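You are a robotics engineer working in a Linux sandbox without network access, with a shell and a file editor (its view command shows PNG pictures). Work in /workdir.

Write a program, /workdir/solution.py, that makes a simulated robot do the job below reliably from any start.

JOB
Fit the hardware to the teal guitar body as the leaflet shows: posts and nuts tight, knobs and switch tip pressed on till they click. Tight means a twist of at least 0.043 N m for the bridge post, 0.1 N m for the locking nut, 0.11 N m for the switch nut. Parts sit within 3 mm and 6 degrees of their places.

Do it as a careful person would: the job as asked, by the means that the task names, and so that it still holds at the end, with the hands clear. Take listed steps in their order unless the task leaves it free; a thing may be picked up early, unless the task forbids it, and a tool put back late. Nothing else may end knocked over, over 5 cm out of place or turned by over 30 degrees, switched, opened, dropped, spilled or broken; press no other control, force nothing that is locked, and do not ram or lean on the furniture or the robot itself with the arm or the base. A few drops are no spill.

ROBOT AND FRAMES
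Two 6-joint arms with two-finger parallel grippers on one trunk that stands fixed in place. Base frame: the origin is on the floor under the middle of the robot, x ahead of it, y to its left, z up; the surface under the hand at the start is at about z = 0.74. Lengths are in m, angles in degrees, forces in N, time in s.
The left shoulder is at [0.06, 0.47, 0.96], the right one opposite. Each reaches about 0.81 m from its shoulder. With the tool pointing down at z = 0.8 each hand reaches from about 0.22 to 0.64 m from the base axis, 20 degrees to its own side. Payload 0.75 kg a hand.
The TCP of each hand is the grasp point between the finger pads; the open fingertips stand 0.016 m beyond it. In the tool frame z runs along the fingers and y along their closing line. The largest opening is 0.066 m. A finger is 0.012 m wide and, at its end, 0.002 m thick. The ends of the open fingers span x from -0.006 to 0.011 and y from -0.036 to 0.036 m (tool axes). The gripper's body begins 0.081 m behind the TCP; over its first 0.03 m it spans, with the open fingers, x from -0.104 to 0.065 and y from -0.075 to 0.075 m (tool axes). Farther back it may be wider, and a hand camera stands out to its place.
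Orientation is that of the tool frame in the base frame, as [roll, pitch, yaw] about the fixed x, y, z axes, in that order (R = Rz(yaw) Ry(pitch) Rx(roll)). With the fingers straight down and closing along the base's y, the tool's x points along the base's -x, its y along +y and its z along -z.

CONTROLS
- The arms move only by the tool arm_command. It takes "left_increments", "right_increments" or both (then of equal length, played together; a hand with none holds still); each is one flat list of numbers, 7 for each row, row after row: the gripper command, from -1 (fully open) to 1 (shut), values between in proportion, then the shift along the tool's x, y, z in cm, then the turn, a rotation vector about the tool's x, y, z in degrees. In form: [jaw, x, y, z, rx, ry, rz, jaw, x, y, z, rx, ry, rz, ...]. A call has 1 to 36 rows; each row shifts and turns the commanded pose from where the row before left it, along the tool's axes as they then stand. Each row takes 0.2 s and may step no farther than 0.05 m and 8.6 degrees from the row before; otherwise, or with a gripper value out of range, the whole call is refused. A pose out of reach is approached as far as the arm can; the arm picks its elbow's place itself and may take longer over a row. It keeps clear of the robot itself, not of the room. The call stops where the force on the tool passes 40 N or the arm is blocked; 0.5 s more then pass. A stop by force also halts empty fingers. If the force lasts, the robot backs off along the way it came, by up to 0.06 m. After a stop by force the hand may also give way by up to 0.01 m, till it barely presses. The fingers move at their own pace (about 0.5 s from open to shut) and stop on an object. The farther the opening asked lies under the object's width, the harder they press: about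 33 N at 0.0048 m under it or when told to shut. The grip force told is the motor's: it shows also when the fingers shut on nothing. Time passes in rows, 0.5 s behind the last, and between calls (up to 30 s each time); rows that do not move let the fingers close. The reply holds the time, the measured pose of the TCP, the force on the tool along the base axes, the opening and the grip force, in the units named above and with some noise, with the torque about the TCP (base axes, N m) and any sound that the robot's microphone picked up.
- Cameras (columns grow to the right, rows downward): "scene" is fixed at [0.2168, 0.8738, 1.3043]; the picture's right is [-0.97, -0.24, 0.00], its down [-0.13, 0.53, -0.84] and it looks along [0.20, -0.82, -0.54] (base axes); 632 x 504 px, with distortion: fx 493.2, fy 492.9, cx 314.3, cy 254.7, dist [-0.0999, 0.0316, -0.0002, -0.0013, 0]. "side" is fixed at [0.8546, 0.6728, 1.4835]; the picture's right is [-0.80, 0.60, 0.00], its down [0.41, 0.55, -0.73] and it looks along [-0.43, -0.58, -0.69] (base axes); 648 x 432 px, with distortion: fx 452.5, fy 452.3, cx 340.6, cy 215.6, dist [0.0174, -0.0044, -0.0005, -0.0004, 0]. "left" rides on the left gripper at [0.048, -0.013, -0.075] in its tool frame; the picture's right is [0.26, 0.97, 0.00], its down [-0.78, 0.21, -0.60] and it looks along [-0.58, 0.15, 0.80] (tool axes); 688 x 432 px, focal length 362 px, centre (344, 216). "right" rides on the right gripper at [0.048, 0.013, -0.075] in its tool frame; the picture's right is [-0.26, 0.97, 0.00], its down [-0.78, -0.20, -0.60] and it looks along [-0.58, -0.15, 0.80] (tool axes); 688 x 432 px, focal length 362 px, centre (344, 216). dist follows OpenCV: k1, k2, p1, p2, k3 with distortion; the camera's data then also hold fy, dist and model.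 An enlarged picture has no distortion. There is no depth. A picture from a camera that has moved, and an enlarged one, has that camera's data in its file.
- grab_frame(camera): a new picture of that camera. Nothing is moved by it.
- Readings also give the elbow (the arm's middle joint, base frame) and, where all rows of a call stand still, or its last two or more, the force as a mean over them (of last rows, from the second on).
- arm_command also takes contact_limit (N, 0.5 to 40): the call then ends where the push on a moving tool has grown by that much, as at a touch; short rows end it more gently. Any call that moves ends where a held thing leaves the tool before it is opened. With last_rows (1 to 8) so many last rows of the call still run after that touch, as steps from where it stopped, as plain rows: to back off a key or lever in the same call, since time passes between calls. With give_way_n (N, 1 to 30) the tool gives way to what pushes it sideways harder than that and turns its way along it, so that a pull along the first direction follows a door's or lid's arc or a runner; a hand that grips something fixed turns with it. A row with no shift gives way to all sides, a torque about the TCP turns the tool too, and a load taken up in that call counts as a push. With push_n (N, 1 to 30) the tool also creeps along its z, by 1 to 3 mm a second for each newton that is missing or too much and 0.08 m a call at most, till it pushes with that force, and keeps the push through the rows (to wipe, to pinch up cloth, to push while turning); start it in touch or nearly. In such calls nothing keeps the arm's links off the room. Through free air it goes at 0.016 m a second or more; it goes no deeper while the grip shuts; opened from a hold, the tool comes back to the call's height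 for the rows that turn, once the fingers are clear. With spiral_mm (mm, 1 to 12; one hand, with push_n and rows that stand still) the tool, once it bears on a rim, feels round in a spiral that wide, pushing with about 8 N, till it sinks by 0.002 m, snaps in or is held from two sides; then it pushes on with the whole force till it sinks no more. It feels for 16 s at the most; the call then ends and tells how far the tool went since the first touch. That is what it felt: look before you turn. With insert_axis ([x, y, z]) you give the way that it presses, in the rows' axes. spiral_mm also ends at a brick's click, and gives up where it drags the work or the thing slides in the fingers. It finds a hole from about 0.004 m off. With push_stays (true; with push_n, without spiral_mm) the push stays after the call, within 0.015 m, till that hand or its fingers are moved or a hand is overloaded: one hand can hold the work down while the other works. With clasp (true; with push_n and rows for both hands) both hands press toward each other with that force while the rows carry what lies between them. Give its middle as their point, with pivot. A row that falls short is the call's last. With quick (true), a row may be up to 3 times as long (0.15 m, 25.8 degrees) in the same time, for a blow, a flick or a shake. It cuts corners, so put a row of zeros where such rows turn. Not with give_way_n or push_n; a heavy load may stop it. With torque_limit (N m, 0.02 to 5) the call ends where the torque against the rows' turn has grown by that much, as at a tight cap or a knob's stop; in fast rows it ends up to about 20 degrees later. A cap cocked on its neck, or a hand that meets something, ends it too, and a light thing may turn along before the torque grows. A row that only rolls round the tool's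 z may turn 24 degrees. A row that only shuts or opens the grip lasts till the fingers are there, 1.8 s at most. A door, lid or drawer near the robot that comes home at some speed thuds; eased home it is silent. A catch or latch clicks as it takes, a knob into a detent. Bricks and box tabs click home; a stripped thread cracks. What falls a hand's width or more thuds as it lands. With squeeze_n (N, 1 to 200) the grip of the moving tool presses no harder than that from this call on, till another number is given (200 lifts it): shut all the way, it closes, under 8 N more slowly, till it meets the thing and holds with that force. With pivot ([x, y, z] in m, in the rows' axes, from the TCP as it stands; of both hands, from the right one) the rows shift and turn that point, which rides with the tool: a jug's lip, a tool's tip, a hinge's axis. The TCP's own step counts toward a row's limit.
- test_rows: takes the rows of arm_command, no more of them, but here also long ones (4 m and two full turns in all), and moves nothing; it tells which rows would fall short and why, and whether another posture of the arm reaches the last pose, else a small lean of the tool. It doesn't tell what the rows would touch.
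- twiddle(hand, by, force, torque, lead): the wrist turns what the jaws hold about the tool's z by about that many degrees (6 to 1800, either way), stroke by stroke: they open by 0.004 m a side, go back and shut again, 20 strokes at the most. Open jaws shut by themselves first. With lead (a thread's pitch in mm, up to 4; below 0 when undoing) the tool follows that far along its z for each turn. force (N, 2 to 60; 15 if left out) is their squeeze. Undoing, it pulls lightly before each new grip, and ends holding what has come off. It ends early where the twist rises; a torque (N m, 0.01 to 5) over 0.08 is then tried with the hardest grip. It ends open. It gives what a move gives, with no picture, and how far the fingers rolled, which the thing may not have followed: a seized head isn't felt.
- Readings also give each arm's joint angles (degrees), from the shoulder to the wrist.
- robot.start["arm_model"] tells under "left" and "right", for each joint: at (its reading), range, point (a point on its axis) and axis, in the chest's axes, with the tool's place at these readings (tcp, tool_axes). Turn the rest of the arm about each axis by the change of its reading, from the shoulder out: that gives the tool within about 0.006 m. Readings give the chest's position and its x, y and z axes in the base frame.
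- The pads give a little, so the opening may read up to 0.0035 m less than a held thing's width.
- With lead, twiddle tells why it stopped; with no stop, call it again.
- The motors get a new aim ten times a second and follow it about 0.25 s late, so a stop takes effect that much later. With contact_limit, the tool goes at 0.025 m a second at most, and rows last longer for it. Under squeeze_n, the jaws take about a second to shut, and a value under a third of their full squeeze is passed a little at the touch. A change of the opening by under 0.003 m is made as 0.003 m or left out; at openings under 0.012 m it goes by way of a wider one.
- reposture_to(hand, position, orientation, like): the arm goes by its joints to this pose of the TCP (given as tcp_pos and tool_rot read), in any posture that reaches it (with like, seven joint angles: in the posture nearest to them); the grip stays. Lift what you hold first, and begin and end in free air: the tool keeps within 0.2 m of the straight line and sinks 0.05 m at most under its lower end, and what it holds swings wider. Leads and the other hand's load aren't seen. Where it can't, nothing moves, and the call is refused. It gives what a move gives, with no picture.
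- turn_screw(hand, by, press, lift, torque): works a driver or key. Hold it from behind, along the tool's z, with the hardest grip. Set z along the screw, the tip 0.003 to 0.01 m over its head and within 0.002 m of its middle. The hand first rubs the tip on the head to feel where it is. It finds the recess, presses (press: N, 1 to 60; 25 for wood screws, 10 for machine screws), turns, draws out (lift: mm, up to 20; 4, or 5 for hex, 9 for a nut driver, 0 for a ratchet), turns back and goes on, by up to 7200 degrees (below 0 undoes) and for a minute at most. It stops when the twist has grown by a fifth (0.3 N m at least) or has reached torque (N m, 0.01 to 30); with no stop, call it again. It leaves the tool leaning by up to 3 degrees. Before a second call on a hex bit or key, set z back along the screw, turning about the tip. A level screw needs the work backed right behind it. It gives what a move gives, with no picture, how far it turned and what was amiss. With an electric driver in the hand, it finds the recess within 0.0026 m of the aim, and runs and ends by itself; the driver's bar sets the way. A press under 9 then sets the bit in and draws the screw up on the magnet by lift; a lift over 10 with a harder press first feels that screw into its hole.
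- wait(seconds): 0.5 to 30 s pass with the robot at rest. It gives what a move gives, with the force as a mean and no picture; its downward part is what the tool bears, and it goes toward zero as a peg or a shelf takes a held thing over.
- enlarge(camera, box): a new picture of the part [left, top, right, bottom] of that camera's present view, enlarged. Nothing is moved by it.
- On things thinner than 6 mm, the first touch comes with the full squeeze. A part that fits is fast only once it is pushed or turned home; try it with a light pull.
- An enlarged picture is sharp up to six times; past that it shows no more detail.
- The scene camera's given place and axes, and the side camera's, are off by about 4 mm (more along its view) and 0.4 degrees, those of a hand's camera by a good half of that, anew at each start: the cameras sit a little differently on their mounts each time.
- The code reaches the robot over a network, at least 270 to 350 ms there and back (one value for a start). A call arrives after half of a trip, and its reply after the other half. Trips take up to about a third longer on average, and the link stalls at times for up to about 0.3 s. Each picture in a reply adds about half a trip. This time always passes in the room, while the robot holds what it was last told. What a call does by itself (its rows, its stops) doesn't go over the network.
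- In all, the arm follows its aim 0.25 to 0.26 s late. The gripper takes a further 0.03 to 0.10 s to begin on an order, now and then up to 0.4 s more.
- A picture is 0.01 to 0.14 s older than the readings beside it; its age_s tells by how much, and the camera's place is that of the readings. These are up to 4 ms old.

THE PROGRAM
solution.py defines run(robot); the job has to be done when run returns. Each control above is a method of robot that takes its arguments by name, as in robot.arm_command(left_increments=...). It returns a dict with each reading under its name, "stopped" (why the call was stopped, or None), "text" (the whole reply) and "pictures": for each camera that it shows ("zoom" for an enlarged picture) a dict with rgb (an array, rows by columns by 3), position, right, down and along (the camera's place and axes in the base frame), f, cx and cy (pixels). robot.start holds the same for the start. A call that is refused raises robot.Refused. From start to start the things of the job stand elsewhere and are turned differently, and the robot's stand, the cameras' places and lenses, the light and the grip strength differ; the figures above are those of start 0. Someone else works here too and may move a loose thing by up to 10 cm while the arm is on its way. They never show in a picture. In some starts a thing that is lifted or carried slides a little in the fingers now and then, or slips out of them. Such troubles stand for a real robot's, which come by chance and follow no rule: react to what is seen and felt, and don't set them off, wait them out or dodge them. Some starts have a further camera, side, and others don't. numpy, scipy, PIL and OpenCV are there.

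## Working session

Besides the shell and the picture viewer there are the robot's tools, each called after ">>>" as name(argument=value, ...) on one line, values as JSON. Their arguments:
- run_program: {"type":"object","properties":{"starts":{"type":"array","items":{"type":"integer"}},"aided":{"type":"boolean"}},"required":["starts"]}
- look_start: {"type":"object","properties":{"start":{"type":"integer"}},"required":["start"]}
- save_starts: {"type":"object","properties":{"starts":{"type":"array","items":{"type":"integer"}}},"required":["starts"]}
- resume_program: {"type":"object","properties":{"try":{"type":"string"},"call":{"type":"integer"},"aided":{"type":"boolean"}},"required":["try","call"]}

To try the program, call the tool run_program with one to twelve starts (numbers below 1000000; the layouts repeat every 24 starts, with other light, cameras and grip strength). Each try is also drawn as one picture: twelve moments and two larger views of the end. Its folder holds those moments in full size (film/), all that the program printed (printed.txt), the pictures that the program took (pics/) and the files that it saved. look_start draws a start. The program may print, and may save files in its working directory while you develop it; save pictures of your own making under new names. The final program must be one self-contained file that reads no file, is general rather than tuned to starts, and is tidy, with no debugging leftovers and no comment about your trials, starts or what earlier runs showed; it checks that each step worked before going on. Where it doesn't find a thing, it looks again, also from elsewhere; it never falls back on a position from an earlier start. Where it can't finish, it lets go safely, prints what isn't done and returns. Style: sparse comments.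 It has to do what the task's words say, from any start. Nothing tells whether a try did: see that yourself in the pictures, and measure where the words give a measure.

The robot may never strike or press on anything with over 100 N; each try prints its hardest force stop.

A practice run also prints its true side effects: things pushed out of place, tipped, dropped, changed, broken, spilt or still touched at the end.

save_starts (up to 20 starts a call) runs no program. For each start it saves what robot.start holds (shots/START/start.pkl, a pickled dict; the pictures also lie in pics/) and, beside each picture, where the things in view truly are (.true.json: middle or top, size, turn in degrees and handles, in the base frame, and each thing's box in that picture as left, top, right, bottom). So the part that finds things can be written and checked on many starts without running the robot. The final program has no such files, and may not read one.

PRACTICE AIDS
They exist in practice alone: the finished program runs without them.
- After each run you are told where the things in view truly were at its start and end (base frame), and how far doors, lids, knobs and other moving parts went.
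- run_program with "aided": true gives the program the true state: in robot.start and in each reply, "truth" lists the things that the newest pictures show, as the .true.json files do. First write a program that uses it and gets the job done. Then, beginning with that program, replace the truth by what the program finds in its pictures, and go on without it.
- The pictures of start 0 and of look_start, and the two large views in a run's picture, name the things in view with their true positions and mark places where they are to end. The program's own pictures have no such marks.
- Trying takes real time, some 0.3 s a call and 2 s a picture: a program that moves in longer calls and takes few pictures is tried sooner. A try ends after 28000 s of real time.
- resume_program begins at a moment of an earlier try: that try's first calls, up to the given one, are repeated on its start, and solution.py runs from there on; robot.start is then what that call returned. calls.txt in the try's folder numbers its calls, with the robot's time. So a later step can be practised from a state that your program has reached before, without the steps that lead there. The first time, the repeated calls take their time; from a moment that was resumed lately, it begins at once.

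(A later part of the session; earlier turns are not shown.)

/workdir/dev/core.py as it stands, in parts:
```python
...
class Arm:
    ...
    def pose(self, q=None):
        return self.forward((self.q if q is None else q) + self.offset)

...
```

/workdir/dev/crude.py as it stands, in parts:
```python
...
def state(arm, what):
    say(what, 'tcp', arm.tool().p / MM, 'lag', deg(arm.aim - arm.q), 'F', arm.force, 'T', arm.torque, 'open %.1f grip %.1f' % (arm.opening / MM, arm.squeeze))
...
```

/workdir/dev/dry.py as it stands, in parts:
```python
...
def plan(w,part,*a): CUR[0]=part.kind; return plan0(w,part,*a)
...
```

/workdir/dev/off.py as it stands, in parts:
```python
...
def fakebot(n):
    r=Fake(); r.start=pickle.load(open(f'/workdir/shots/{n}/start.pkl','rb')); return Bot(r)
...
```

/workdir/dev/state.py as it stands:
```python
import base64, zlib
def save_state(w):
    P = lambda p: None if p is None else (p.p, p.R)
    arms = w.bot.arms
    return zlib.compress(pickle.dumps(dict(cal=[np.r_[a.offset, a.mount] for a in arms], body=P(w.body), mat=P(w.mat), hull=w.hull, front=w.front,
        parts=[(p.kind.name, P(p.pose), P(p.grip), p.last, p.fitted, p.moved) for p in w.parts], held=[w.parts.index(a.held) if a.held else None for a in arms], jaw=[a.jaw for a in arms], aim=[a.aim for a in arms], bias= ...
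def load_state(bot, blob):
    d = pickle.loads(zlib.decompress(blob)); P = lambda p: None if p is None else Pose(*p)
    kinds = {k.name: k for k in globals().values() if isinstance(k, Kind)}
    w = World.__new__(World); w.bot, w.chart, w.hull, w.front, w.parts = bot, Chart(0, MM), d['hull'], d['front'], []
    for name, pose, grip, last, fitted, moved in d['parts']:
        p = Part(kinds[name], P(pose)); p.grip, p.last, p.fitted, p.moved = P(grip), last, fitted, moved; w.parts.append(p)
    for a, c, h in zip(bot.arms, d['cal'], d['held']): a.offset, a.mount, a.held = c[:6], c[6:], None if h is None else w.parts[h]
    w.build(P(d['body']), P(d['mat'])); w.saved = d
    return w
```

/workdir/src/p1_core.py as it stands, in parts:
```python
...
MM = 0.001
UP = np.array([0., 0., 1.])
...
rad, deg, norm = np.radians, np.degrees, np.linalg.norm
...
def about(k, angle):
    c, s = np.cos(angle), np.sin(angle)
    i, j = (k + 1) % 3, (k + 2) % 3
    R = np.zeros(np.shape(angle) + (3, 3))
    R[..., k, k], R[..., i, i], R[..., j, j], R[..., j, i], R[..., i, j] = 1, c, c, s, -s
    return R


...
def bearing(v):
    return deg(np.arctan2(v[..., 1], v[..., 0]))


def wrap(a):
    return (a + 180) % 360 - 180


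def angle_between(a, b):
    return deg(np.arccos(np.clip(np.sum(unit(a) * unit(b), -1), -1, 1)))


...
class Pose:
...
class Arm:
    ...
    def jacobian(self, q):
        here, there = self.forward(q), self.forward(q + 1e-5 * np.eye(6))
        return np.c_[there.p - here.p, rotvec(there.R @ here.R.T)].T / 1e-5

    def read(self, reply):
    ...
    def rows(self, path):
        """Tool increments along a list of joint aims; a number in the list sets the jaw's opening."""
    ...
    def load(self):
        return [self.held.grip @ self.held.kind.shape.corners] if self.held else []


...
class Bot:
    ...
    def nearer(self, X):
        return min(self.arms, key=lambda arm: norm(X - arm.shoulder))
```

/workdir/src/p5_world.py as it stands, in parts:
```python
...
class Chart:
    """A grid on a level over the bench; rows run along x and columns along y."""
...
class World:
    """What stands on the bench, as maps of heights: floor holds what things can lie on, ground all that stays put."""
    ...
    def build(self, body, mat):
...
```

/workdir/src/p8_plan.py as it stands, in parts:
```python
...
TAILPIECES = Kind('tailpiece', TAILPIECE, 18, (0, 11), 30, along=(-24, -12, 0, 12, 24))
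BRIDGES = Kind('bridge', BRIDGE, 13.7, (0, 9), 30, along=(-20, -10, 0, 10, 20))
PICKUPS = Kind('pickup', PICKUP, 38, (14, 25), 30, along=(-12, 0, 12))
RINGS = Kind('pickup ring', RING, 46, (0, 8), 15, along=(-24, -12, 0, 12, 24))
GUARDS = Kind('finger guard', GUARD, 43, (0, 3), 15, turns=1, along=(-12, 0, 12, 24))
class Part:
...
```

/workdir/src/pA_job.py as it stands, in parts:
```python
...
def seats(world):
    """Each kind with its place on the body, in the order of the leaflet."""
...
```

```bash
cd /workdir; grep -h "stroke \|test \|start_thread\|best_stroke\|sink" runs/023_start16/out.txt | cut -c1-175 | sed 's/  */ /g' | sed -n 1,62p
```

```text
[26 42s] sink 10s -0.0001455 
[55 86s] sink 12s 0.0003756 
[75 125s] sink 1s 0.002506 
[105 174s] sink 9s 0.001521 
[130 214s] sink 3s 0.000909 
[134 227s] start_thread 13s True 
[136 230s] best_stroke 0s (left, P[ 0. 3.3 21.3] tilt 180.0 yaw -90.0, 285) 
[147 264s] stroke 0 h 4.10 done 285 total 285 lag [-0.29 -1.9 -1.46 0.02 0.66 -0.17] tq -0.081 [ 4.1 -4.7 -3.1] at [-1.52 0.84 6. ]
[155 294s] stroke 1 h 4.10 done 285 total 570 lag [-0.32 -2.37 -0.03 -0. -0.75 -0.56] tq -0.039 [-2.5 1.1 0.3] at [-2.62 0.99 9.6 ]
[166 329s] stroke 2 h 4.10 done 285 total 855 lag [-0.33 -1.45 -1.19 -0.11 0.91 -0.04] tq -0.061 [ 7.1 -6.3 0.1] at [-1.21 0.85 4.28]
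[173 359s] stroke 3 h 4.10 done 285 total 1139 lag [-0.27 -1.82 -0.37 -0.06 -0.09 -0.49] tq -0.079 [-0.4 -1. 0.4] at [-5.82 1.75 3.35]
[180 389s] stroke 4 h 4.10 done 284 total 1424 lag [-0.36 -1.55 -0.52 0.1 -0.13 -0.75] tq -0.090 [-2.3 0.7 -0.1] at [-5. 1.61 3.73]
[187 410s] stroke 5 h 4.10 done 134 total 1558 lag [-0.07 -0.92 -1.29 0.01 1.26 0.09] tq -0.009 [ 4.9 -4. 1.3] at [ 8.89 -7.89 8.69]
[193 423s] stroke 6 h 4.10 done 12 total 1571 lag [-0.05 -1.17 -0.1 0.02 -0.15 -0.07] tq -0.060 [ 3.2 -2.3 3.3] at [-0.72 4.73 5.9 ]
[199 431s] test 15 15 lag [-0.04 -1.17 -0.23 -0.01 -0.51 0.13] tq 0.010 -0.010 [-7. 5.1 -0.4] open 0.0 sq 20
[200 433s] test 15 30 lag [-0.41 -0.24 -0.25 -0.36 -0.3 -0.52] tq -0.089 0.090 [-7.5 4. 5.5] open 0.0 sq 18
[201 434s] test 15 45 lag [-0.44 0.06 -0.82 -0.41 0.29 -0.28] tq -0.050 0.050 [-6.2 1.7 5.1] open 0.0 sq 18
[202 436s] test 15 60 lag [-0.51 -0.34 -0.05 -0.32 -0.26 -0.51] tq -0.080 0.080 [-5.5 2.7 4.5] open 0.0 sq 19
[203 437s] test 15 75 lag [ 0.12 -0.06 -0.57 -0.36 0.17 -0.09] tq -0.030 0.030 [-1.3 -0.7 7.3] open 0.0 sq 19
[204 439s] test 15 90 lag [ 0.04 0.04 -0.73 -0.36 0.33 -0.39] tq -0.061 0.060 [-5.4 3.2 6.1] open 0.0 sq 19
[205 440s] test 15 105 lag [-0.08 0.09 -0.84 -0.09 0.19 -0.21] tq -0.039 0.040 [0.3 0.6 6.8] open 0.0 sq 19
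[205 440s] stroke 7 h 4.10 done 105 total 1676 lag [-0.08 0.09 -0.84 -0.09 0.19 -0.21] tq -0.039 [0.3 0.6 6.8] at [ 1.78 -2.2 11.62]
[210 450s] test 22 15 lag [-0.09 -0.35 -0.67 -0. 0.02 -0.61] tq -0.120 0.120 [0.5 0.7 4.7] open 14.4 sq 24
[211 452s] test 22 30 lag [ 0.02 -0.19 -0.99 -0.06 0.29 -1.08] tq -0.220 0.220 [-6.1 4.4 2.4] open 14.4 sq 24
[212 453s] test 22 45 lag [ 0.47 -0.16 -1.09 0.05 0.56 -0.24] tq -0.171 0.170 [-5.9 3.9 1.2] open 14.1 sq 24
[214 456s] test 22 60 lag [-0.01 -1.25 -0.82 0.16 0.5 0.15] tq 0.012 -0.010 [ 7.4 -4.1 1. ] open 0.0 sq 19
[215 458s] test 22 75 lag [ 1.09 -1.02 -0.16 0.28 -0.5 -0.13] tq -0.049 0.050 [0.3 1.8 2.5] open 0.0 sq 19
[216 459s] test 22 90 lag [ 1. -0.59 -0.66 0.3 0.2 -0.42] tq -0.040 0.040 [0.8 2.2 4.1] open 0.0 sq 19
[217 461s] test 22 105 lag [ 0.95 -0.35 -1.12 0.39 0.28 -0.49] tq -0.070 0.070 [-3.5 4.9 0.7] open 0.0 sq 19
[217 461s] stroke 8 h 4.10 done 104 total 1780 lag [ 0.95 -0.35 -1.12 0.39 0.28 -0.49] tq -0.070 [-3.5 4.9 0.7] at [8.68 8.29 4.79]
[222 469s] test 33 15 lag [-0.32 -0.36 -0.75 -0.02 -0.61 -0.47] tq -0.139 0.140 [-11. 8.3 5.5] open 14.1 sq 24
[224 472s] test 33 30 lag [-0.02 -1.11 -0.79 0.11 0.47 0.15] tq 0.001 0.000 [ 6.7 -5.3 0.6] open 0.0 sq 19
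[225 474s] test 33 45 lag [ 0.99 -0.5 -1.43 0.11 0.28 -0.47] tq -0.060 0.060 [-7.9 7.4 0.8] open 0.0 sq 19
[226 475s] test 33 60 lag [ 1.14 -0.61 -1.16 0.11 0.18 -0.38] tq -0.068 0.070 [-5.2 5.8 0.6] open 0.0 sq 19
[227 476s] test 33 75 lag [ 1.19 -1.18 0.04 0.21 -0.43 -0.28] tq -0.041 0.040 [-6.9 6. 0.3] open 0.0 sq 19
[228 478s] test 33 90 lag [ 1.3 -0.97 -0.02 0.22 -0.43 -0.28] tq -0.079 0.080 [-1.8 3.5 2.2] open 0.0 sq 19
[229 479s] test 33 105 lag [ 1.28 -2.59 1.02 0.39 -0.69 -0.37] tq -0.050 0.050 [ 2.4 1. -0.2] open 0.0 sq 19
[229 479s] stroke 9 h 4.10 done 104 total 1884 lag [ 1.28 -2.59 1.02 0.39 -0.69 -0.37] tq -0.050 [ 2.4 1. -0.2] at [11.19 6.1 3.76]
[235 490s] test 33 15 lag [-0.06 -1.28 -0.61 0.02 0.23 0.13] tq 0.001 0.000 [ 5.5 -4. -0.6] open 0.0 sq 19
[236 492s] test 33 30 lag [ 0.8 -0.25 -1.85 0.04 0.57 -0.16] tq -0.009 0.010 [-2.4 4. 0.6] open 0.0 sq 20
[237 493s] test 33 45 lag [ 0.77 -0.37 -1.65 0.28 0.38 -0.35] tq -0.070 0.070 [-8.1 6.6 0.8] open 0.0 sq 18
[238 494s] test 33 60 lag [ 0.91 -0.92 -0.56 0.25 -0.29 -0.33] tq -0.047 0.050 [-3.5 3. 1.3] open 0.0 sq 19
[239 496s] test 33 75 lag [ 0.93 -0.83 -0.2 0.12 -0.54 -0.3 ] tq -0.058 0.060 [-3.4 2.9 1.2] open 0.0 sq 19
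[240 497s] test 33 90 lag [ 0.97 -0.62 -0.51 0.4 -0.14 -0.38] tq -0.051 0.050 [-5.2 6.1 1.2] open 0.0 sq 20
[241 499s] test 33 105 lag [ 1.13 -0.7 -0.49 0.21 -0.19 -0.28] tq 0.001 0.000 [0.8 2.3 2.3] open 0.0 sq 18
[241 499s] stroke 10 h 4.10 done 104 total 1988 lag [ 1.13 -0.7 -0.49 0.21 -0.19 -0.28] tq 0.001 [0.8 2.3 2.3] at [12.48 4.7 3.43]
[268 542s] sink 4s 0.001197 
[272 554s] start_thread 13s True 
[274 558s] best_stroke 0s (left, P[ 0. 3.3 21.3] tilt 180.0 yaw -90.0, 285) 
[283 591s] stroke 0 h 6.85 done 285 total 285 lag [-0.45 -2.39 -0.31 0.16 0.12 -0.7 ] tq -0.051 [ 3.9 -4.5 -3.6] at [-0.4 0.5 10.01]
[292 621s] stroke 1 h 5.91 done 285 total 570 lag [ 0.03 -1.85 -0.95 0.4 0.41 -0.72] tq -0.101 [ 3.7 -2.3 -4.4] at [-1.28 0.56 8.36]
[300 653s] stroke 2 h 5.06 done 285 total 855 lag [-0.01 -2.08 -0.64 0.19 -0.27 -0.57] tq -0.058 [ 3.3 -4.1 -1.7] at [-1.36 0.7 8.72]
[309 683s] stroke 3 h 4.05 done 285 total 1139 lag [ 0.01 -1.81 -0.88 0.11 0.35 -0.88] tq -0.100 [ 5.9 -4.5 -2.3] at [0.2 0.26 8.28]
[317 714s] stroke 4 h 3.04 done 285 total 1424 lag [-0.48 -2.26 -0.36 0.2 -0.33 -0.91] tq -0.090 [ 4.7 -3.6 -2.4] at [-0.59 0.56 5.98]
[325 732s] stroke 5 h 2.67 done 29 total 1453 lag [-0.2 -1.22 -0.75 -0.2 0.03 -0.34] tq -0.048 [-1.5 1.3 -0.4] at [-1.19 0.24 7.44]
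[333 754s] stroke 6 h 3.24 done 253 total 1706 lag [-0.06 -1.24 -0.44 -0.15 -0.1 -0.21] tq -0.150 [-0.4 0.4 -0.7] at [-2.4 0.28 5.49]
[341 771s] test 15 15 lag [-0.38 -0.31 -0.95 -0.09 0.06 -0.52] tq -0.060 0.060 [-4.6 3.6 2.6] open 15.2 sq 15
[342 772s] test 15 30 lag [-0.46 -0.48 -0.7 -0.05 -0.2 -0.4 ] tq -0.090 0.090 [-4.6 3.5 1.7] open 14.8 sq 14
[343 774s] test 15 45 lag [-0.46 -0.52 -0.58 -0.05 -0.4 -0.41] tq -0.130 0.130 [-6. 4.8 2.6] open 15.2 sq 14
[344 775s] test 15 60 lag [-0.32 -0.51 -0.63 -0.12 -0.31 -0.61] tq -0.100 0.100 [-4.7 3.7 3.1] open 15.2 sq 14
[345 777s] test 15 75 lag [ 0.29 -0.56 -0.52 -0.12 -0.36 -0.47] tq -0.160 0.160 [-5.8 4.2 2.2] open 14.8 sq 14
[346 778s] test 15 90 lag [ 0.19 -0.42 -0.83 0. -0.03 -0.42] tq -0.100 0.100 [-2.7 3.7 1.9] open 15.2 sq 15
```

```bash
cd /workdir; grep -h "stroke \|test \|start_thread\|best_stroke\|sink\|=====" runs/023_start7/out.txt | cut -c1-175 | sed 's/  */ /g' | awk '!/test/ || / (30|60|90) lag/' | sed -n 1,70p
```

```text
[4 8s] ===== POSTS
[31 66s] sink 1s 0.002134 
[61 122s] sink 3s 0.0003739 
[64 130s] start_thread 8s True 
[66 136s] best_stroke 0s (left, P[-0.5 -0.1 24.8] tilt 165.0 yaw -165.0, 120) 
[74 158s] stroke 0 h 3.42 done 120 total 120 lag [-0.44 -0.71 -1.57 0.25 0.37 -0.07] tq -0.045 [-9. 5.2 -2.2] at [-0.08 0.12 9.3 ]
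[81 177s] stroke 1 h 2.95 done 120 total 240 lag [-0.47 -1.09 -0.52 0.32 -0.44 -0.23] tq -0.040 [-0.6 0.7 2.3] at [ 0.12 0.68 10.01]
[87 194s] stroke 2 h 3.00 done 120 total 361 lag [-0.36 -0.92 -0.53 0.17 -1.23 -0.48] tq -0.004 [-13.8 9.6 3.8] at [1.35 3.06 9.2 ]
[94 212s] stroke 3 h 2.99 done 120 total 481 lag [-0.26 -0.93 -1.33 0.32 -0.16 -0.12] tq -0.070 [-10.4 7. 0.2] at [0.94 2.76 7.39]
[100 230s] stroke 4 h 2.67 done 120 total 601 lag [-0.39 -0.94 -1.55 0.36 -0.03 -0.25] tq -0.007 [-10.3 8.4 -0.1] at [ 0.82 2.46 10.92]
[109 253s] stroke 5 h 2.22 done 120 total 721 lag [-0.38 -1.87 -0.18 0.52 -0.49 -0.52] tq -0.030 [-8. 5.4 -4.1] at [0.23 1.56 7.23]
[117 272s] stroke 6 h 1.86 done 120 total 841 lag [-0.42 -1.64 -0.36 0.49 -0.18 -0.49] tq -0.064 [-8.2 6.3 -0.4] at [0.19 1. 7.84]
[123 289s] stroke 7 h 1.81 done 120 total 961 lag [-0.37 -1.8 0.27 0.38 -1.32 -0.39] tq -0.015 [-11.8 9.2 -0.7] at [0.03 1.39 9.69]
[130 309s] stroke 8 h 1.81 done 120 total 1081 lag [-0.41 -1.87 0.49 0.17 -1.38 -0.35] tq -0.034 [-10.8 7.5 0.4] at [-0.09 1.76 6.75]
[139 330s] stroke 9 h 1.81 done 120 total 1201 lag [-0.39 -1.92 0.52 0.23 -1.13 -0.46] tq -0.032 [-9.6 7.3 1.1] at [-0.48 -0.01 8.02]
[147 349s] stroke 10 h 1.81 done 97 total 1299 lag [ 0.05 -2.18 0.21 -0.11 -0.34 0.18] tq 0.071 [ 2.2 -2.2 -1.7] at [-0.47 -0.12 8.83]
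[155 363s] stroke 11 h 1.81 done 2 total 1301 lag [ 0.03 -2.35 0.08 -0.03 -0.45 -0.13] tq -0.008 [ 3. -2.4 -1.4] at [-1.73 0.29 9.67]
[163 375s] test 15 30 lag [-0.48 -2.7 -0.53 -0.16 -0.02 -0.48] tq -0.021 0.040 [ 5.4 -6.5 -2.6] open 14.7 sq 13
[165 378s] test 15 60 lag [-0.51 -1.41 -0.65 -0.09 -0.47 -0.25] tq -0.077 0.090 [-5. 3.6 -2.8] open 14.7 sq 13
[167 381s] test 15 90 lag [-0.57 -1.16 -0.92 0.14 -0.38 -0.44] tq -0.094 0.100 [-5.9 3.1 -1.8] open 14.7 sq 12
[168 382s] stroke 12 h 1.81 done 105 total 1406 lag [-0.79 -1.17 -0.81 0.47 -0.43 -0.46] tq -0.089 [-8.5 4.7 -1.8] at [-0.49 -1.73 10.47]
[177 398s] test 22 30 lag [-0.3 -2.69 -0.28 -0.2 -0.22 -0.42] tq -0.089 0.120 [ 6.5 -6.7 -1.3] open 14.5 sq 22
[179 402s] test 22 60 lag [-0.48 -1.39 -0.7 0.48 -0.4 -0.84] tq -0.131 0.130 [-3.7 1.9 -1.4] open 14.5 sq 22
[182 406s] test 22 90 lag [-0.49 -0.73 -1.24 0.21 0.13 -0.26] tq -0.066 0.080 [-6.4 4.3 -0.1] open 2.9 sq 21
[183 408s] stroke 13 h 1.81 done 105 total 1511 lag [-0.55 -1.02 -0.66 0.32 -0.47 -0.64] tq -0.055 [-9.4 4.9 0.7] at [-0.28 -1.07 14.77]
[192 424s] test 33 30 lag [-0.31 -2.61 -0.57 -0.18 -0.16 -0.61] tq -0.160 0.170 [ 6.7 -7.5 -3.4] open 14.3 sq 33
[194 427s] test 33 60 lag [-0.31 -1.41 -1.12 0.18 0.31 -0.66] tq -0.140 0.140 [ 0.3 -0.7 -0.7] open 14.3 sq 33
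[196 430s] test 33 90 lag [-0.27 -1.08 -1.61 0.53 0.21 -0.6 ] tq -0.165 0.180 [-5.4 3.9 -3.9] open 14.3 sq 33
[197 431s] stroke 14 h 1.81 done 105 total 1616 lag [-0.28 -1.15 -1.45 0.56 0.13 -0.42] tq -0.077 [-6.9 5.2 -3.8] at [-0.59 3.53 9.6 ]
[205 446s] test 33 30 lag [-0.49 -2.78 0.1 -0.22 -0.46 -0.57] tq -0.170 0.190 [ 6. -7. -1.] open 14.3 sq 33
[207 449s] test 33 60 lag [-0.48 -1.28 -0.84 -0.24 -0.1 -0.5 ] tq -0.132 0.150 [-0.8 -0.7 0.6] open 14.3 sq 33
[209 452s] test 33 90 lag [-0.61 -0.93 -1.4 0.44 -0.17 -0.94] tq -0.165 0.190 [-8.5 3.9 -0.8] open 14.3 sq 33
[210 454s] stroke 15 h 1.81 done 105 total 1721 lag [-0.72 -1.07 -1.12 0.49 -0.23 -0.76] tq -0.164 [-7.6 5.3 0.8] at [-0.45 -0.38 8.07]
[212 458s] ===== POSTS
[240 523s] sink 1s 0.001654 
[273 585s] sink 3s -0.0004303 
[276 596s] start_thread 11s True 
[278 601s] best_stroke 0s (left, P[ 0. 3.3 24.4] tilt 180.0 yaw -90.0, 300) 
[289 636s] stroke 0 h 3.11 done 300 total 300 lag [ 0.22 -2.14 -1.09 0.12 0.45 -0.47] tq -0.050 [ 2.6 -1.4 -6.3] at [ 0.55 -0.62 10.95]
[299 666s] stroke 1 h 2.37 done 300 total 600 lag [-0.32 -2.33 -0.43 -0.01 0.12 -0.27] tq -0.041 [ 4.9 -6. -4.6] at [-0.54 0.41 7.76]
[309 702s] stroke 2 h 1.78 done 300 total 900 lag [-0.35 -2.42 0.18 0.12 -0.15 -0.26] tq -0.040 [ 4.8 -4.9 -4. ] at [ 0.91 -0.65 9.17]
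[317 734s] stroke 3 h 0.75 done 300 total 1200 lag [-0.2 -2.37 -0.16 -0.07 -0.12 -0.23] tq -0.070 [ 3. -5. -5.2] at [ 0.39 -0.43 7.42]
[326 754s] stroke 4 h -0.48 done 18 total 1218 lag [-0.09 -1.49 -0.43 -0.02 0.01 -0.11] tq 0.010 [-0.9 -1. 0. ] at [0.62 0.68 6.91]
[333 765s] stroke 5 h -0.03 done 15 total 1233 lag [ 0.03 -1.49 -0.62 -0.05 0.05 0.2 ] tq -0.000 [-0.8 0.1 0.1] at [1.44 3.9 5.98]
[341 778s] test 15 30 lag [ 0.1 -0.71 -0.92 0.2 0.38 -0.64] tq -0.139 0.140 [-3.8 3.7 -0.2] open 14.7 sq 16
[343 781s] test 15 60 lag [ 0.35 -0.76 -0.75 0.1 0.91 -0.34] tq -0.127 0.130 [0.2 0.8 1. ] open 13.9 sq 13
[346 787s] test 15 90 lag [ 0.03 -1.51 -0.54 0.02 -0.14 0.16] tq 0.010 -0.010 [ 0. -1.5 -0.5] open 0.0 sq 26
[347 789s] stroke 6 h -0.26 done 104 total 1337 lag [ 1.26 -0.6 -0.63 0.4 0.91 -0.28] tq -0.039 [3.1 2.2 1.6] at [11.27 4.95 7.62]
[355 804s] test 22 30 lag [ 0.56 -0.79 -0.56 0.05 -0.13 -0.34] tq -0.180 0.180 [-0.9 1.7 1.5] open 14.7 sq 21
[357 807s] test 22 60 lag [ 0.53 -0.59 -0.94 0. 0.68 -0.43] tq -0.170 0.170 [-1.9 2.4 1.4] open 14.7 sq 21
[359 810s] test 22 90 lag [ 0.23 -0.89 -0.33 -0.12 -0.12 -0.42] tq -0.190 0.190 [-3.7 2.6 3.2] open 14.7 sq 21
[360 811s] stroke 7 h -0.26 done 105 total 1443 lag [ 0.24 -0.86 -0.4 -0.26 -0.18 -0.23] tq -0.170 [-2. 2.5 3.4] at [ 0.38 -1.19 5.04]
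[369 827s] test 33 30 lag [ 0.59 -0.53 -0.63 0.13 0.23 -0.52] tq -0.180 0.180 [-2.8 2.1 2.3] open 14.5 sq 33
[371 830s] test 33 60 lag [ 0.68 -0.66 -0.38 0.03 0.36 -0.52] tq -0.230 0.230 [0.8 1.3 2.8] open 14.5 sq 33
[373 833s] test 33 90 lag [ 0.44 -0.74 -0.3 -0.15 0.29 -0.53] tq -0.221 0.220 [-0.5 -0.3 5.7] open 14.5 sq 33
[374 834s] stroke 8 h -0.26 done 105 total 1547 lag [ 0.31 -0.8 -0.2 -0.02 0.05 -0.71] tq -0.200 [-1.1 0.8 5. ] at [-0.59 -0.84 5.65]
[380 846s] test 33 30 lag [-0.18 -0.55 -0.57 -0.25 0.28 -0.59] tq -0.210 0.210 [-4.4 4.3 5.6] open 14.5 sq 33
[382 849s] test 33 60 lag [ 0.52 -0.59 -0.49 -0.14 0.33 -0.33] tq -0.239 0.240 [-0.6 1.8 5.6] open 14.5 sq 33
[384 852s] test 33 90 lag [ 0.47 -0.98 0.25 -0.15 -0.33 -0.35] tq -0.130 0.130 [-1.5 2.4 4.4] open 14.5 sq 33
[385 854s] stroke 9 h -0.26 done 105 total 1652 lag [ 0.44 -0.73 -0.23 -0.21 -0.2 -0.53] tq -0.211 [-3.3 2.9 5.8] at [ 3.2 -1.78 4.95]
[387 859s] ===== BRIDGES
[415 908s] sink 20s 0.00155 
[437 948s] sink 0s 0.01117 
[454 971s] sink 8s 0.0008439 
```

```bash
cd /workdir; grep -n "=====" runs/023_start4/out.txt; awk '/===== RINGS/{f=1} f' runs/023_start4/out.txt | grep -v "travel" | cut -c1-160 | sed 's/  */ /g' | awk '/nudge/{h=h"\n"$0;next} /sink/{print h} {h=""; print}' | sed -n 1,75p
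```

```text
21:[210 334s] ===== PICKUPS
50:[233 385s] ===== PICKUPS
82:[259 426s] ===== RINGS
302:[476 746s] ===== RINGS
[259 426s] ===== RINGS
[259 426s] plan 0s (right, P[ 326.1 -526.6 740.1] tilt 0.0 yaw 14.1, P[ 7.2 0. 18.2] tilt 165.0 yaw 180.0, Place(P[443.2 -25.4 788.5] tilt 0.0 yaw -0.1), 0
[261 431s] spot 0s (P[ 326.2 -527.4 739.7] tilt 0.0 yaw 13.9, 0.6681) s10 was P[ 326.1 -526.6 740.1] tilt 0.0 yaw 14.1
[262 433s] set_yaw 2s miss [-1.55 0.23 -0.96] turn [0.18 0.88 0.12]
[265 437s] home 4s miss [0.88 0.21 0.29]
[268 441s] check_load 0s 0.5994 s11 grip [-0.95 0.51 2.68] axis [ 0.26 -0. -0.97] q[ -8. 18. 126. -6. 50. -16.] open 44.9 sq 13
[268 441s] pick 15s 
[270 447s] aim_by 6s [-0.41 0.81 0. ] s12
[271 447s] check_load 0s 0.5286 s13 grip [-1. 0.54 2.71] axis [ 0.26 -0. -0.97] q[ 51. 38. 79. -13. 55. -122.] open 44.9 sq 12
[272 451s] set_yaw 4s miss [ 0.92 -1.39 1.73] turn [ 0.17 0.21 -0.08]
[277 458s] home 6s miss [-0.29 0.18 2.32]

[278 459s] nudge [-0.29 0.18 -2.5 ] got [ 0.61 0.3 -0.18] strain [-0.45 -0.44 -2.23] F [0.3 1.1 6. ]
[279 460s] nudge [-0. -0. -2.5] got [ 0.29 -0. -0.69] strain [-0.65 -0.41 -4.18] F [0.7 3. 8.4]
[279 460s] sink 2s 0.01331 
[283 466s] aim_by 2s [-0.17 1.26 0. ] s14
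[284 466s] check_load 0s 0.5305 s15 grip [-1.09 0.59 2.25] axis [ 0.26 -0.01 -0.96] q[ 51. 38. 78. -12. 55. -122.] open 44.9 sq 13
[285 470s] set_yaw 4s miss [0.96 0.72 1.89] turn [ 0.12 -0.43 0.2 ]
[296 484s] home 14s miss [-0.03 -0.14 -0.16]

[297 485s] nudge [-0.03 -0.14 -2.5 ] got [-0.11 1.3 -0.26] strain [-0.63 -0.62 -1.96] F [-3.7 -4.9 0. ]
[298 486s] nudge [ 0. -0. -2.5] got [ 0.34 0.13 -1.28] strain [-0.69 -0.5 -2.69] F [-4.1 -5.5 1. ]
[299 488s] nudge [-0. -0. -2.5] got [0.9 1.13 0.17] strain [-0.57 -0.25 -3.35] F [-2.7 -3.9 0.7]
[299 488s] sink 4s 0.01529 
[303 493s] aim_by 2s [-0.14 1.01 0. ] s16
[304 493s] check_load 0s 0.5479 s17 grip [-1.1 0.61 2.34] axis [ 0.27 -0.01 -0.96] q[ 51. 38. 79. -12. 53. -122.] open 44.9 sq 12
[305 497s] set_yaw 4s miss [ 3.29 -0.36 2.88] turn [ 0.06 -0.11 -0.14]
[307 500s] home 3s miss [0.17 0.08 0.8 ]

[308 501s] nudge [ 0.17 0.08 -2.5 ] got [-0.12 0.47 -1.85] strain [ 0.07 0.13 -0.15] F [-5.4 -5.5 1.6]
[309 502s] nudge [ 0.29 -0.39 -2.5 ] got [1.15 0.04 0.13] strain [-0.37 0.01 -2.25] F [-3.2 -4.3 3.2]
[310 504s] nudge [-0. -0. -2.5] got [ 0.1 0.11 -0.02] strain [-0.41 -0.07 -4.83] F [-5.8 -6.1 4.7]
[310 504s] sink 4s 0.01396 
[314 509s] aim_by 2s [0.12 0.78 0. ] s18
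[315 509s] check_load 0s 0.5356 s19 grip [-1.14 0.42 2.7 ] axis [ 0.28 -0.02 -0.96] q[ 51. 37. 80. -13. 53. -122.] open 44.9 sq 13
[316 514s] set_yaw 4s miss [0.8 0.59 0.93] turn [ 0.26 -0.36 -0.15]
[322 521s] home 8s miss [ 0.34 -0.01 -0.3 ]

[323 522s] nudge [ 0.34 -0.01 -2.5 ] got [ 1.18 0.99 -0.52] strain [-0.79 -1.47 -2.18] F [1.9 4.2 0.8]
[324 524s] nudge [-0. -0. -2.5] got [ 0.12 -0.33 -1.31] strain [-0.7 -0.92 -1.77] F [1.6 3.8 6.7]
[325 525s] nudge [-0. -0. -2.5] got [ 0.79 0.56 -0.72] strain [-1.21 -1.36 -2.43] F [1.5 4.6 9. ]
[326 526s] nudge [-0. -0. -2.5] got [ 0.14 0.04 -0.1 ] strain [-1.06 -0.97 -4.31] F [-0.3 0. 6.8]
[326 526s] sink 5s 0.01415 
[330 532s] aim_by 2s [0.65 1.18 0. ] s20
[331 532s] check_load 0s 0.4994 s21 grip [-1.26 0.52 2.12] axis [ 0.3 -0.02 -0.95] q[ 52. 34. 84. -14. 52. -119.] open 44.9 sq 12
[332 536s] set_yaw 4s miss [1.64 0.1 1.8 ] turn [ 0.04 -0.26 -0.15]
[341 548s] home 12s miss [-0.52 -0.29 -0.37]

[342 549s] nudge [-0.52 -0.29 -2.5 ] got [-0.93 -0.25 -2.33] strain [ 0.26 -0.92 -0.93] F [ 2.6 3.6 -0.8]
[343 550s] nudge [ 0.41 -0.05 -2.5 ] got [ 1.32 -0.54 -0.85] strain [-0.29 -0.74 -2.44] F [0.9 2.7 4.9]
[344 552s] nudge [-0. 0. -2.5] got [ 0.16 -0.14 -0.08] strain [ 0.46 0.03 -0.66] F [0. 2.7 8.9]
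[345 553s] nudge [-1.07 0.63 -5. ] got [ 0.43 0.19 -0.06] strain [-0.84 0.41 -5.4 ] F [-1.7 -2.6 9. ]
[345 553s] sink 5s 0.01355 
[347 556s] put TROUBLE the pickup ring does not go onto its place
[347 556s] set_down TROUBLE the pickup ring does not go onto its place
[349 560s] recover 4s 
[349 560s] plan 0s (right, None, P[ 7.5 -0.2 17.1] tilt 162.5 yaw 179.9, Place(P[443.2 -25.4 788.5] tilt 0.0 yaw -0.1), 1.328) pickup ring
[351 562s] aim_by 2s [1.08 1.49 0. ] s22
[352 562s] check_load 0s 0.5368 s23 grip [-1.34 0.61 1.78] axis [ 0.3 -0.02 -0.95] q[ 52. 34. 83. -15. 52. -119.] open 44.9 sq 13
[353 566s] set_yaw 4s miss [ 1.25 -0.79 1.45] turn [ 0.01 -0.15 -0.18]
[355 568s] home 3s miss [ 0.34 -0.15 0.36]

[356 570s] nudge [ 0.34 -0.15 -2.5 ] got [ 0.07 0.82 -1.11] strain [-0.09 -0.37 -1.51] F [0.4 0.1 2.5]
[357 571s] nudge [ 0. -0. -2.5] got [ 0.25 0.11 -0.08] strain [-0.51 -0.71 -4.22] F [-2. -2.1 5.2]
[357 571s] sink 2s 0.01494 
[361 576s] aim_by 2s [0.84 1.32 0. ] s24
[362 576s] check_load 0s 0.5205 s25 grip [-2.16 0.51 2.58] axis [ 0.31 -0.01 -0.95] q[ 51. 36. 82. -14. 50. -121.] open 44.9 sq 12
[363 581s] set_yaw 4s miss [0.46 1.57 2.08] turn [ 0.16 -0.1 -0.03]
[367 586s] home 5s miss [ 0.28 -0.41 0.04]

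[368 587s] nudge [ 0.28 -0.41 -2.5 ] got [0.46 0.24 1.41] strain [0. 0. 0.] F [-2.4 -4.6 0. ]
[369 589s] nudge [-0.18 -0.65 -2.5 ] got [-0.14 0.61 -1.21] strain [-0.63 -1.19 -1.51] F [2.7 3.7 0.2]
[370 590s] nudge [-0. -0. -2.5] got [-0.55 -0.42 -2.79] strain [-0.25 -0.8 -1.17] F [ 0.6 0.8 -0.2]
[371 591s] nudge [ 0. -0. -2.5] got [ 0.72 -0.23 -0.64] strain [-0.86 -0.71 -3.15] F [1.5 1.4 4.4]
[371 591s] sink 5s 0.01324 
```

```bash
cd /workdir; cat > /tmp/a5.py <<'E'
exec(open('/workdir/dev/off.py').read())
b=fakebot(4); rows=[]
for run in sorted(glob.glob('/workdir/runs/023_*')):
    L=pickle.load(open(run+'/log.pkl','rb')); seq=0; last={}
    for k in range(1,len(L)):
        e=L[k]
        if e['name'] not in('arm_command','reposture_to'): continue
        for a,arm in enumerate(b.arms):
            inc=e['kw'].get(arm.side+'_increments')
            if inc is None: continue
            inc=np.reshape(inc,(-1,7)); pure=abs(inc[:,4:]).max()<0.03 and abs(inc[:,1:4]).max()>1e-6
            if not pure: seq+=1
            r=e['r']; q=e['qs'][a]; W=np.r_[r.get(arm.side+'_mean force',r[arm.side+'_contact_force']),r[arm.side+'_torque']]
            tau=-arm.jacobian(q).T@W
            rows.append((int(run.split('start')[1]),seq,a,e['n'],pure,*q,*e['aims'][a],*tau,*W,r['clock']))
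D=np.array(rows); np.save('/tmp/calls.npy',D)
q,aim,tau=D[:,5:11],D[:,11:17],D[:,17:23]
i=np.where((D[1:,4]>0)&(D[1:,:3]==D[:-1,:3]).all(1))[0]+1
dl=deg((aim-q)[i]-(aim-q)[i-1]); dt=tau[i]-tau[i-1]
for j in range(6):
    k=np.linalg.lstsq(dl[:,j:j+1],dt[:,j],rcond=None)[0][0]
    print('j',j+1,'k Nm/deg %.3f'%k,'Nm/rad %.0f'%deg(k),'resid Nm %.3f = %.3f deg'%((np.std(dt[:,j]-k*dl[:,j]),np.std(dt[:,j]-k*dl[:,j])/k)),'spread dl %.2f'%dl[:,j].std(), [round(float(np.linalg.lstsq(dl[D[i,0]==n,j:j+1],dt[D[i,0]==n,j],rcond=None)[0][0]),2) for n in (4,7,9,16,18)])
# torque after a joint has moved
dq=deg(q[i]-q[i-1])
for j in range(6):
    P=lambda x:np.percentile(x,[5,25,50,75,95]) if len(x) else None
    print('j',j+1,'up',(dq[:,j]>.1).sum(),P(tau[i,j][dq[:,j]>.1]),'down',(dq[:,j]<-.1).sum(),P(tau[i,j][dq[:,j]<-.1]),'still',P(tau[i,j][abs(dq[:,j])<.05]))
E
OMP_NUM_THREADS=1 python /tmp/a5.py
```

```text
j 1 k Nm/deg 0.472 Nm/rad 27 resid Nm 0.436 = 0.924 deg spread dl 0.34 [0.41, 0.61, 0.4, 0.36, 0.59]
j 2 k Nm/deg 0.250 Nm/rad 14 resid Nm 1.014 = 4.062 deg spread dl 0.30 [0.65, -0.76, 1.05, -0.4, 0.68]
j 3 k Nm/deg 2.011 Nm/rad 115 resid Nm 0.847 = 0.421 deg spread dl 0.36 [1.9, 1.97, 2.0, 1.86, 2.22]
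j 4 k Nm/deg -0.225 Nm/rad -13 resid Nm 0.160 = -0.710 deg spread dl 0.12 [-0.28, -0.82, -0.17, -0.87, 0.18]
j 5 k Nm/deg -0.195 Nm/rad -11 resid Nm 0.709 = -3.633 deg spread dl 0.19 [0.37, -1.8, -0.07, 1.01, -0.07]
j 6 k Nm/deg 0.110 Nm/rad 6 resid Nm 0.035 = 0.321 deg spread dl 0.35 [0.11, 0.13, 0.08, 0.15, 0.14]
j 1 up 113 [-0.41 -0.02  0.18  0.4   0.76] down 103 [-0.69 -0.32 -0.12  0.13  0.47] still [-0.72 -0.26 -0.01  0.28  0.73]
j 2 up 260 [-0.8  -0.31  0.17  0.72  3.1 ] down 37 [0.52 2.75 4.51 5.31 6.13] still [-0.77 -0.01  0.54  1.57  4.94]
j 3 up 334 [0.25 0.82 1.25 1.73 3.41] down 156 [-2.76 -1.92 -1.5  -1.08 -0.48] still [-1.59 -0.78 -0.06  0.84  2.47]
j 4 up 92 [-0.96 -0.23 -0.12 -0.02  0.07] down 101 [-0.12  0.01  0.1   0.16  0.34] still [-0.24 -0.1  -0.01  0.08  0.22]
j 5 up 127 [-2.59 -1.59 -0.99 -0.57 -0.14] down 491 [-1.13 -0.19  0.36  0.87  1.43] still [-2.55 -1.23 -0.69 -0.14  0.63]
j 6 up 174 [-0.    0.02  0.04  0.05  0.08] down 155 [-0.08 -0.06 -0.04 -0.02  0.01] still [-0.07 -0.04 -0.01  0.03  0.07]
```

```bash
cd /workdir; cat dev/plantest.py; ls shots | tr '\n' ' '; ls shots/1 shots/1/pics; python - <<'E'
import json,glob
seen={}
for f in glob.glob('/workdir/shots/1/pics/*.true.json'):
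    t=json.load(open(f)); t=t if isinstance(t,list) else t.get('things',t)
    for x in t: seen[(x['name'],tuple(x.get('centre',x.get('top',[]))))]=x
for k,x in sorted(seen.items()): print({a:b for a,b in x.items() if a!='box'})
E
```

```text
exec(open('/workdir/dev/off.py').read())
n=int(sys.argv[1]); b=fakebot(n); w=load_state(b,open('/workdir/states/%d.bin'%n,'rb').read())
rng=np.random.default_rng(0)
for k in KINDS.values(): print(k.name,len(k.costs),end='; ')
print()
for kind,seat in seats(w):
    ok=False
    for part in [p for p in w.parts if p.kind is kind and not p.fitted]:
        if len(sys.argv)>2 and kind.name not in sys.argv[2:]: break
        for hop in range(5):
            t=time.time(); m=plan(w,part,seat,None,rng); dt=time.time()-t
            if not m: print(kind.name,'at',part.middle()/MM,'NO PLAN %.1fs'%dt); break
            arm,stance,hand,place,c=m
            tool=stance@hand; part.grip=hand.inv
            cost,q=rate_place(arm,w.obstacles(part),kind,place,hand[None]); i=cost[:,0].argmin(); st=stances(kind,place.pose)[i]
            print('%-14s'%kind.name,arm.side,'from',np.round(part.middle()/MM),'tilt %.0f lean %.0f'%(angle_between(part.pose.axis,UP),angle_between(tool.axis,-UP)),'->','SEAT' if place is seat else np.round(place.pose.p/MM),'lean %.0f'%angle_between((st@hand).axis,-UP),'arc',arcs(cost,q)[i,0] if place.finish=='screw' else '', 'cost %.2f %.1fs'%(c,dt))
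            part.pose=st
            if place is seat: ok=True; break
        if ok: break
    part.pose=seat.pose; part.fitted=True
    if seat.finish=='screw':
        t=time.time(); arm,tool,arc=best_stroke(w,part,seat,b.arms,kind.hands,kind.costs); print('    stroke',arm.side,arc,'lean %.0f'%angle_between(tool.axis,-UP),'%.1fs'%(time.time()-t))
0 1 10 11 12 13 14 15 16 17 18 19 2 20 21 22 23 3 4 5 6 7 8 9 shots/1:
pics
start.pkl

shots/1/pics:
000_left.json
000_left.png
000_left.true.json
000_right.json
000_right.png
000_right.true.json
000_scene.json
000_scene.png
000_scene.true.json
000_side.json
000_side.png
000_side.true.json
{'name': 'brass spacer', 'centre': [0.398, 0.466, 0.744], 'size': [0.014, 0.013, 0.008], 'yaw': -18.0, 'tilt': 0, 'foot_top_z': [0.74, 0.748]}
{'name': 'brass spacer', 'centre': [0.628, 0.314, 0.754], 'size': [0.014, 0.013, 0.008], 'yaw': 114.0, 'tilt': 0, 'foot_top_z': [0.75, 0.758]}
{'name': 'bridge', 'centre': [0.361, -0.338, 0.746], 'size': [0.014, 0.087, 0.012], 'yaw': -170.0, 'tilt': 0, 'foot_top_z': [0.74, 0.752]}
{'name': 'bridge post', 'centre': [0.528, 0.394, 0.758], 'size': [0.016, 0.016, 0.022], 'yaw': 176.0, 'tilt': 90, 'foot_top_z': [0.75, 0.766]}
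{'name': 'bridge post', 'centre': [0.662, 0.266, 0.748], 'size': [0.016, 0.016, 0.022], 'yaw': 143.0, 'tilt': 90, 'foot_top_z': [0.74, 0.756]}
{'name': 'control knob', 'centre': [0.304, 0.308, 0.747], 'size': [0.025, 0.024, 0.014], 'yaw': -74.0, 'tilt': 0, 'foot_top_z': [0.74, 0.754]}
{'name': 'control knob', 'centre': [0.402, 0.421, 0.757], 'size': [0.025, 0.024, 0.014], 'yaw': -90.0, 'tilt': 0, 'foot_top_z': [0.75, 0.764]}
{'name': 'covered pickup', 'centre': [0.427, -0.448, 0.753], 'size': [0.038, 0.07, 0.026], 'yaw': 53.0, 'tilt': 0, 'foot_top_z': [0.74, 0.766]}
{'name': 'covered pickup', 'centre': [0.586, -0.436, 0.753], 'size': [0.038, 0.07, 0.026], 'yaw': 69.0, 'tilt': 0, 'foot_top_z': [0.74, 0.766]}
{'name': 'finger guard', 'centre': [0.606, -0.274, 0.755], 'size': [0.125, 0.046, 0.003], 'yaw': -105.0, 'tilt': 0, 'foot_top_z': [0.754, 0.757]}
{'name': 'locking nut', 'centre': [0.513, 0.431, 0.756], 'size': [0.016, 0.016, 0.012], 'yaw': 149.0, 'tilt': 0, 'foot_top_z': [0.75, 0.762]}
{'name': 'locking nut', 'centre': [0.586, 0.37, 0.756], 'size': [0.016, 0.016, 0.012], 'yaw': 130.0, 'tilt': 0, 'foot_top_z': [0.75, 0.762]}
{'name': 'pickup ring', 'centre': [0.375, -0.236, 0.744], 'size': [0.046, 0.089, 0.008], 'yaw': -85.0, 'tilt': 0, 'foot_top_z': [0.74, 0.748]}
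{'name': 'pickup ring', 'centre': [0.504, -0.35, 0.744], 'size': [0.046, 0.089, 0.008], 'yaw': -84.0, 'tilt': 0, 'foot_top_z': [0.74, 0.748]}
{'name': 'switch washer', 'centre': [0.485, 0.314, 0.759], 'size': [0.034, 0.032, 0.002], 'yaw': -90.0, 'tilt': 0, 'foot_top_z': [0.758, 0.76]}
{'name': 'tailpiece', 'centre': [0.698, -0.287, 0.747], 'size': [0.018, 0.101, 0.015], 'yaw': 34.0, 'tilt': 0, 'foot_top_z': [0.74, 0.755]}
```

```bash
cd /workdir; cat > dev/truthworld.py <<'E'
exec(open('/workdir/dev/off.py').read()); exec(open('/workdir/dev/state.py').read())
import json
def truth(n):
    seen={}
    for f in glob.glob('/workdir/shots/%d/pics/*.true.json'%n):
        t=json.load(open(f)); t=t if isinstance(t,list) else t.get('things',t)
        for x in t: seen[(x['name'],tuple(x.get('centre',x.get('top',[]))))]=x
    return list(seen.values())
def truthworld(n):
    b=fakebot(n); T=truth(n); w=World.__new__(World); w.bot,w.chart,w.parts=b,Chart(0,MM),[]
    W=np.array([x for x in T if x['name']=='switch washer'][0]['centre'])
    w.hull=np.zeros(Chart(0,4*MM).shape,np.float32); w.front=W[0]-.19
    w.build(Pose((W[0]+.005,W[1]-.24,.789)),Pose((W[0],W[1],.75)))
    K={'bridge':BRIDGES,'tailpiece':TAILPIECES,'covered pickup':PICKUPS,'pickup ring':RINGS,'finger guard':GUARDS}
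    for x in T:
        if x['name'] in K:
            k=K[x['name']]; w.parts.append(Part(k,Pose((*x['centre'][:2],x['foot_top_z'][0]),about(2,rad(x['yaw']+90*(k is not GUARDS))))))
    return w
if __name__=='__main__':
  rng=np.random.default_rng(0)
  for n in map(int,sys.argv[1:]):
    w=truthworld(n); b=w.bot; out=[]
    for kind,seat in seats(w):
        parts=[p for p in w.parts if p.kind is kind and not p.fitted]
        if not parts: continue
        part=parts[0]; m=plan(w,part,seat,None,rng); arm=b.nearer(part.pose.p); r=(part.pose.p-arm.shoulder)*(1,1,0)
        where='%s d%.3f ang%.0f'%(kind.name,norm(r),abs(wrap(2*(bearing(part.pose.R[:,0])-bearing(r)))/2))
        if not m: out.append(where+' NO PLAN '+str(np.round(part.pose.p[:2],3)))
        else:
            arm,stance,hand,place,c=m
            if c>1.8 or angle_between((stance@hand).axis,-UP)>25: out.append(where+' lean%.0f c%.1f %s'%(angle_between((stance@hand).axis,-UP),c,'' if place is seat else 'via'))
        part.pose=seat.pose; part.fitted=True
    print(n,len(w.parts),' | '.join(out),flush=True)
E
python - <<'E'
import sys
__name__='x'
exec(open('/workdir/dev/truthworld.py').read())
for n in (4,7,9,16,18):
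    w=load_state(fakebot(n),open('/workdir/states/%d.bin'%n,'rb').read()); t=truthworld(n)
    print(n,w.body.p-t.body.p,bearing(w.body.R[:,0]),bearing(w.mat.R[:,0]),w.front-t.front,[(p.kind.name,round(bearing(p.pose.R[:,0]))) for p in w.parts if p.kind in(GUARDS,BRIDGES)],[(p.kind.name,round(bearing(p.pose.R[:,0]))) for p in t.parts if p.kind in(GUARDS,BRIDGES)])
E
(OMP_NUM_THREADS=1 python dev/truthworld.py 0 1 2 3 4 5 6 7 8 9 10 11 > /tmp/tw1.txt &  OMP_NUM_THREADS=1 python dev/truthworld.py 12 13 14 15 16 17 18 19 20 21 22 23 > /tmp/tw2.txt; wait); cat /tmp/tw1.txt /tmp/tw2.txt
```

```text
4 [ 0. -0.  0.] -0.4856191644593376 -0.35337853120345825 0.007000000000000006 [('finger guard', -99), ('bridge', 31)] [('bridge', -148), ('finger guard', -99)]
7 [-0. -0.  0.] -0.39997810130579803 -0.413301115320481 0.0010000000000000564 [('finger guard', -73), ('bridge', 158)] [('bridge', 158), ('finger guard', -73)]
9 [-0.  0.  0.] 0.3389853215539756 0.26523122192353815 0.0010000000000000564 [('finger guard', -71), ('bridge', 7)] [('bridge', -173), ('finger guard', -72)]
16 [-0.  0. -0.] -0.5231936478507726 -0.5607296503747283 0.0010000000000000564 [('finger guard', -85), ('bridge', 110)] [('bridge', -70), ('finger guard', -85)]
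18 [-0.  0.  0.] -0.08165326886436061 -0.09416124209057394 0.00500000000000006 [('finger guard', -84), ('bridge', 173)] [('bridge', -6), ('finger guard', -84)]
0 7 pickup d0.406 ang39 lean30 c1.9  | pickup ring d0.481 ang26 lean22 c2.8 
1 7 tailpiece d0.664 ang72 NO PLAN [ 0.7  -0.29] | bridge d0.329 ang76 lean0 c1.9 via | pickup d0.527 ang25 lean30 c2.2  | pickup ring d0.393 ang32 lean22 c2.2 
2 7 bridge d0.335 ang14 lean0 c1.9 via | pickup d0.375 ang27 lean30 c1.8  | pickup ring d0.483 ang45 lean30 c2.3 
3 7 bridge d0.371 ang18 lean0 c1.8 via | pickup d0.305 ang50 lean30 c1.8  | pickup ring d0.498 ang86 lean22 c2.2  | finger guard d0.663 ang44 lean38 c2.2 
4 7 tailpiece d0.366 ang64 lean38 c2.0 
5 7 tailpiece d0.633 ang65 NO PLAN [ 0.69 -0.43] | bridge d0.346 ang81 lean38 c1.5 
6 7 tailpiece d0.296 ang33 lean0 c1.9 via | bridge d0.292 ang53 lean38 c1.5  | pickup ring d0.633 ang83 NO PLAN [ 0.69 -0.46]
7 7 bridge d0.340 ang32 lean0 c1.8 via | pickup d0.378 ang12 lean30 c1.8  | pickup ring d0.513 ang12 lean22 c3.0 
8 7 tailpiece d0.390 ang2 lean38 c2.0  | pickup ring d0.640 ang71 NO PLAN [ 0.68 -0.32]
9 7 tailpiece d0.711 ang19 lean38 c3.3 via | pickup d0.627 ang22 lean23 c3.1 via | pickup ring d0.466 ang73 lean8 c4.1 via
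10 7 bridge d0.543 ang59 lean0 c1.8 via | pickup d0.414 ang36 lean30 c1.9  | pickup ring d0.500 ang33 lean22 c2.4  | finger guard d0.647 ang66 NO PLAN [ 0.69 -0.33]
11 7 tailpiece d0.648 ang64 NO PLAN [ 0.69 -0.34] | bridge d0.451 ang17 lean0 c1.8 via | pickup d0.276 ang37 lean30 c1.9  | pickup ring d0.585 ang50 lean15 c3.9 via
12 7 bridge d0.311 ang48 lean0 c1.9 via | pickup d0.370 ang23 lean30 c1.8  | pickup ring d0.540 ang42 lean30 c2.2  | finger guard d0.647 ang66 NO PLAN [ 0.69 -0.31]
13 7 pickup d0.482 ang37 lean30 c2.0  | pickup ring d0.566 ang65 lean30 c2.2 
14 7 bridge d0.360 ang86 lean38 c1.5 
15 7 tailpiece d0.667 ang30 lean38 c1.6 
16 7 bridge d0.650 ang82 NO PLAN [ 0.69 -0.33] | pickup d0.470 ang77 lean30 c1.9  | pickup ring d0.472 ang4 lean22 c2.8 
17 7 tailpiece d0.670 ang62 NO PLAN [ 0.71 -0.32] | pickup d0.330 ang31 lean15 c2.6 via | pickup ring d0.554 ang54 lean0 c4.2 via
18 7 tailpiece d0.286 ang67 lean30 c1.4  | finger guard d0.654 ang90 NO PLAN [ 0.71 -0.4 ]
19 7 bridge d0.299 ang80 lean0 c1.9 via | pickup d0.385 ang44 lean30 c1.9  | pickup ring d0.469 ang84 lean22 c2.2  | pickup ring d0.686 ang86 NO PLAN [ 0.73 -0.31]
20 7 tailpiece d0.723 ang87 NO PLAN [ 0.78 -0.41] | finger guard d0.609 ang86 NO PLAN [ 0.67 -0.42]
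21 7 tailpiece d0.643 ang16 lean30 c0.8 
22 7 tailpiece d0.258 ang31 lean38 c2.0  | bridge d0.253 ang48 lean23 c1.9 
23 7 pickup d0.389 ang38 lean0 c2.6 via | pickup ring d0.489 ang46 lean8 c4.0 via
```

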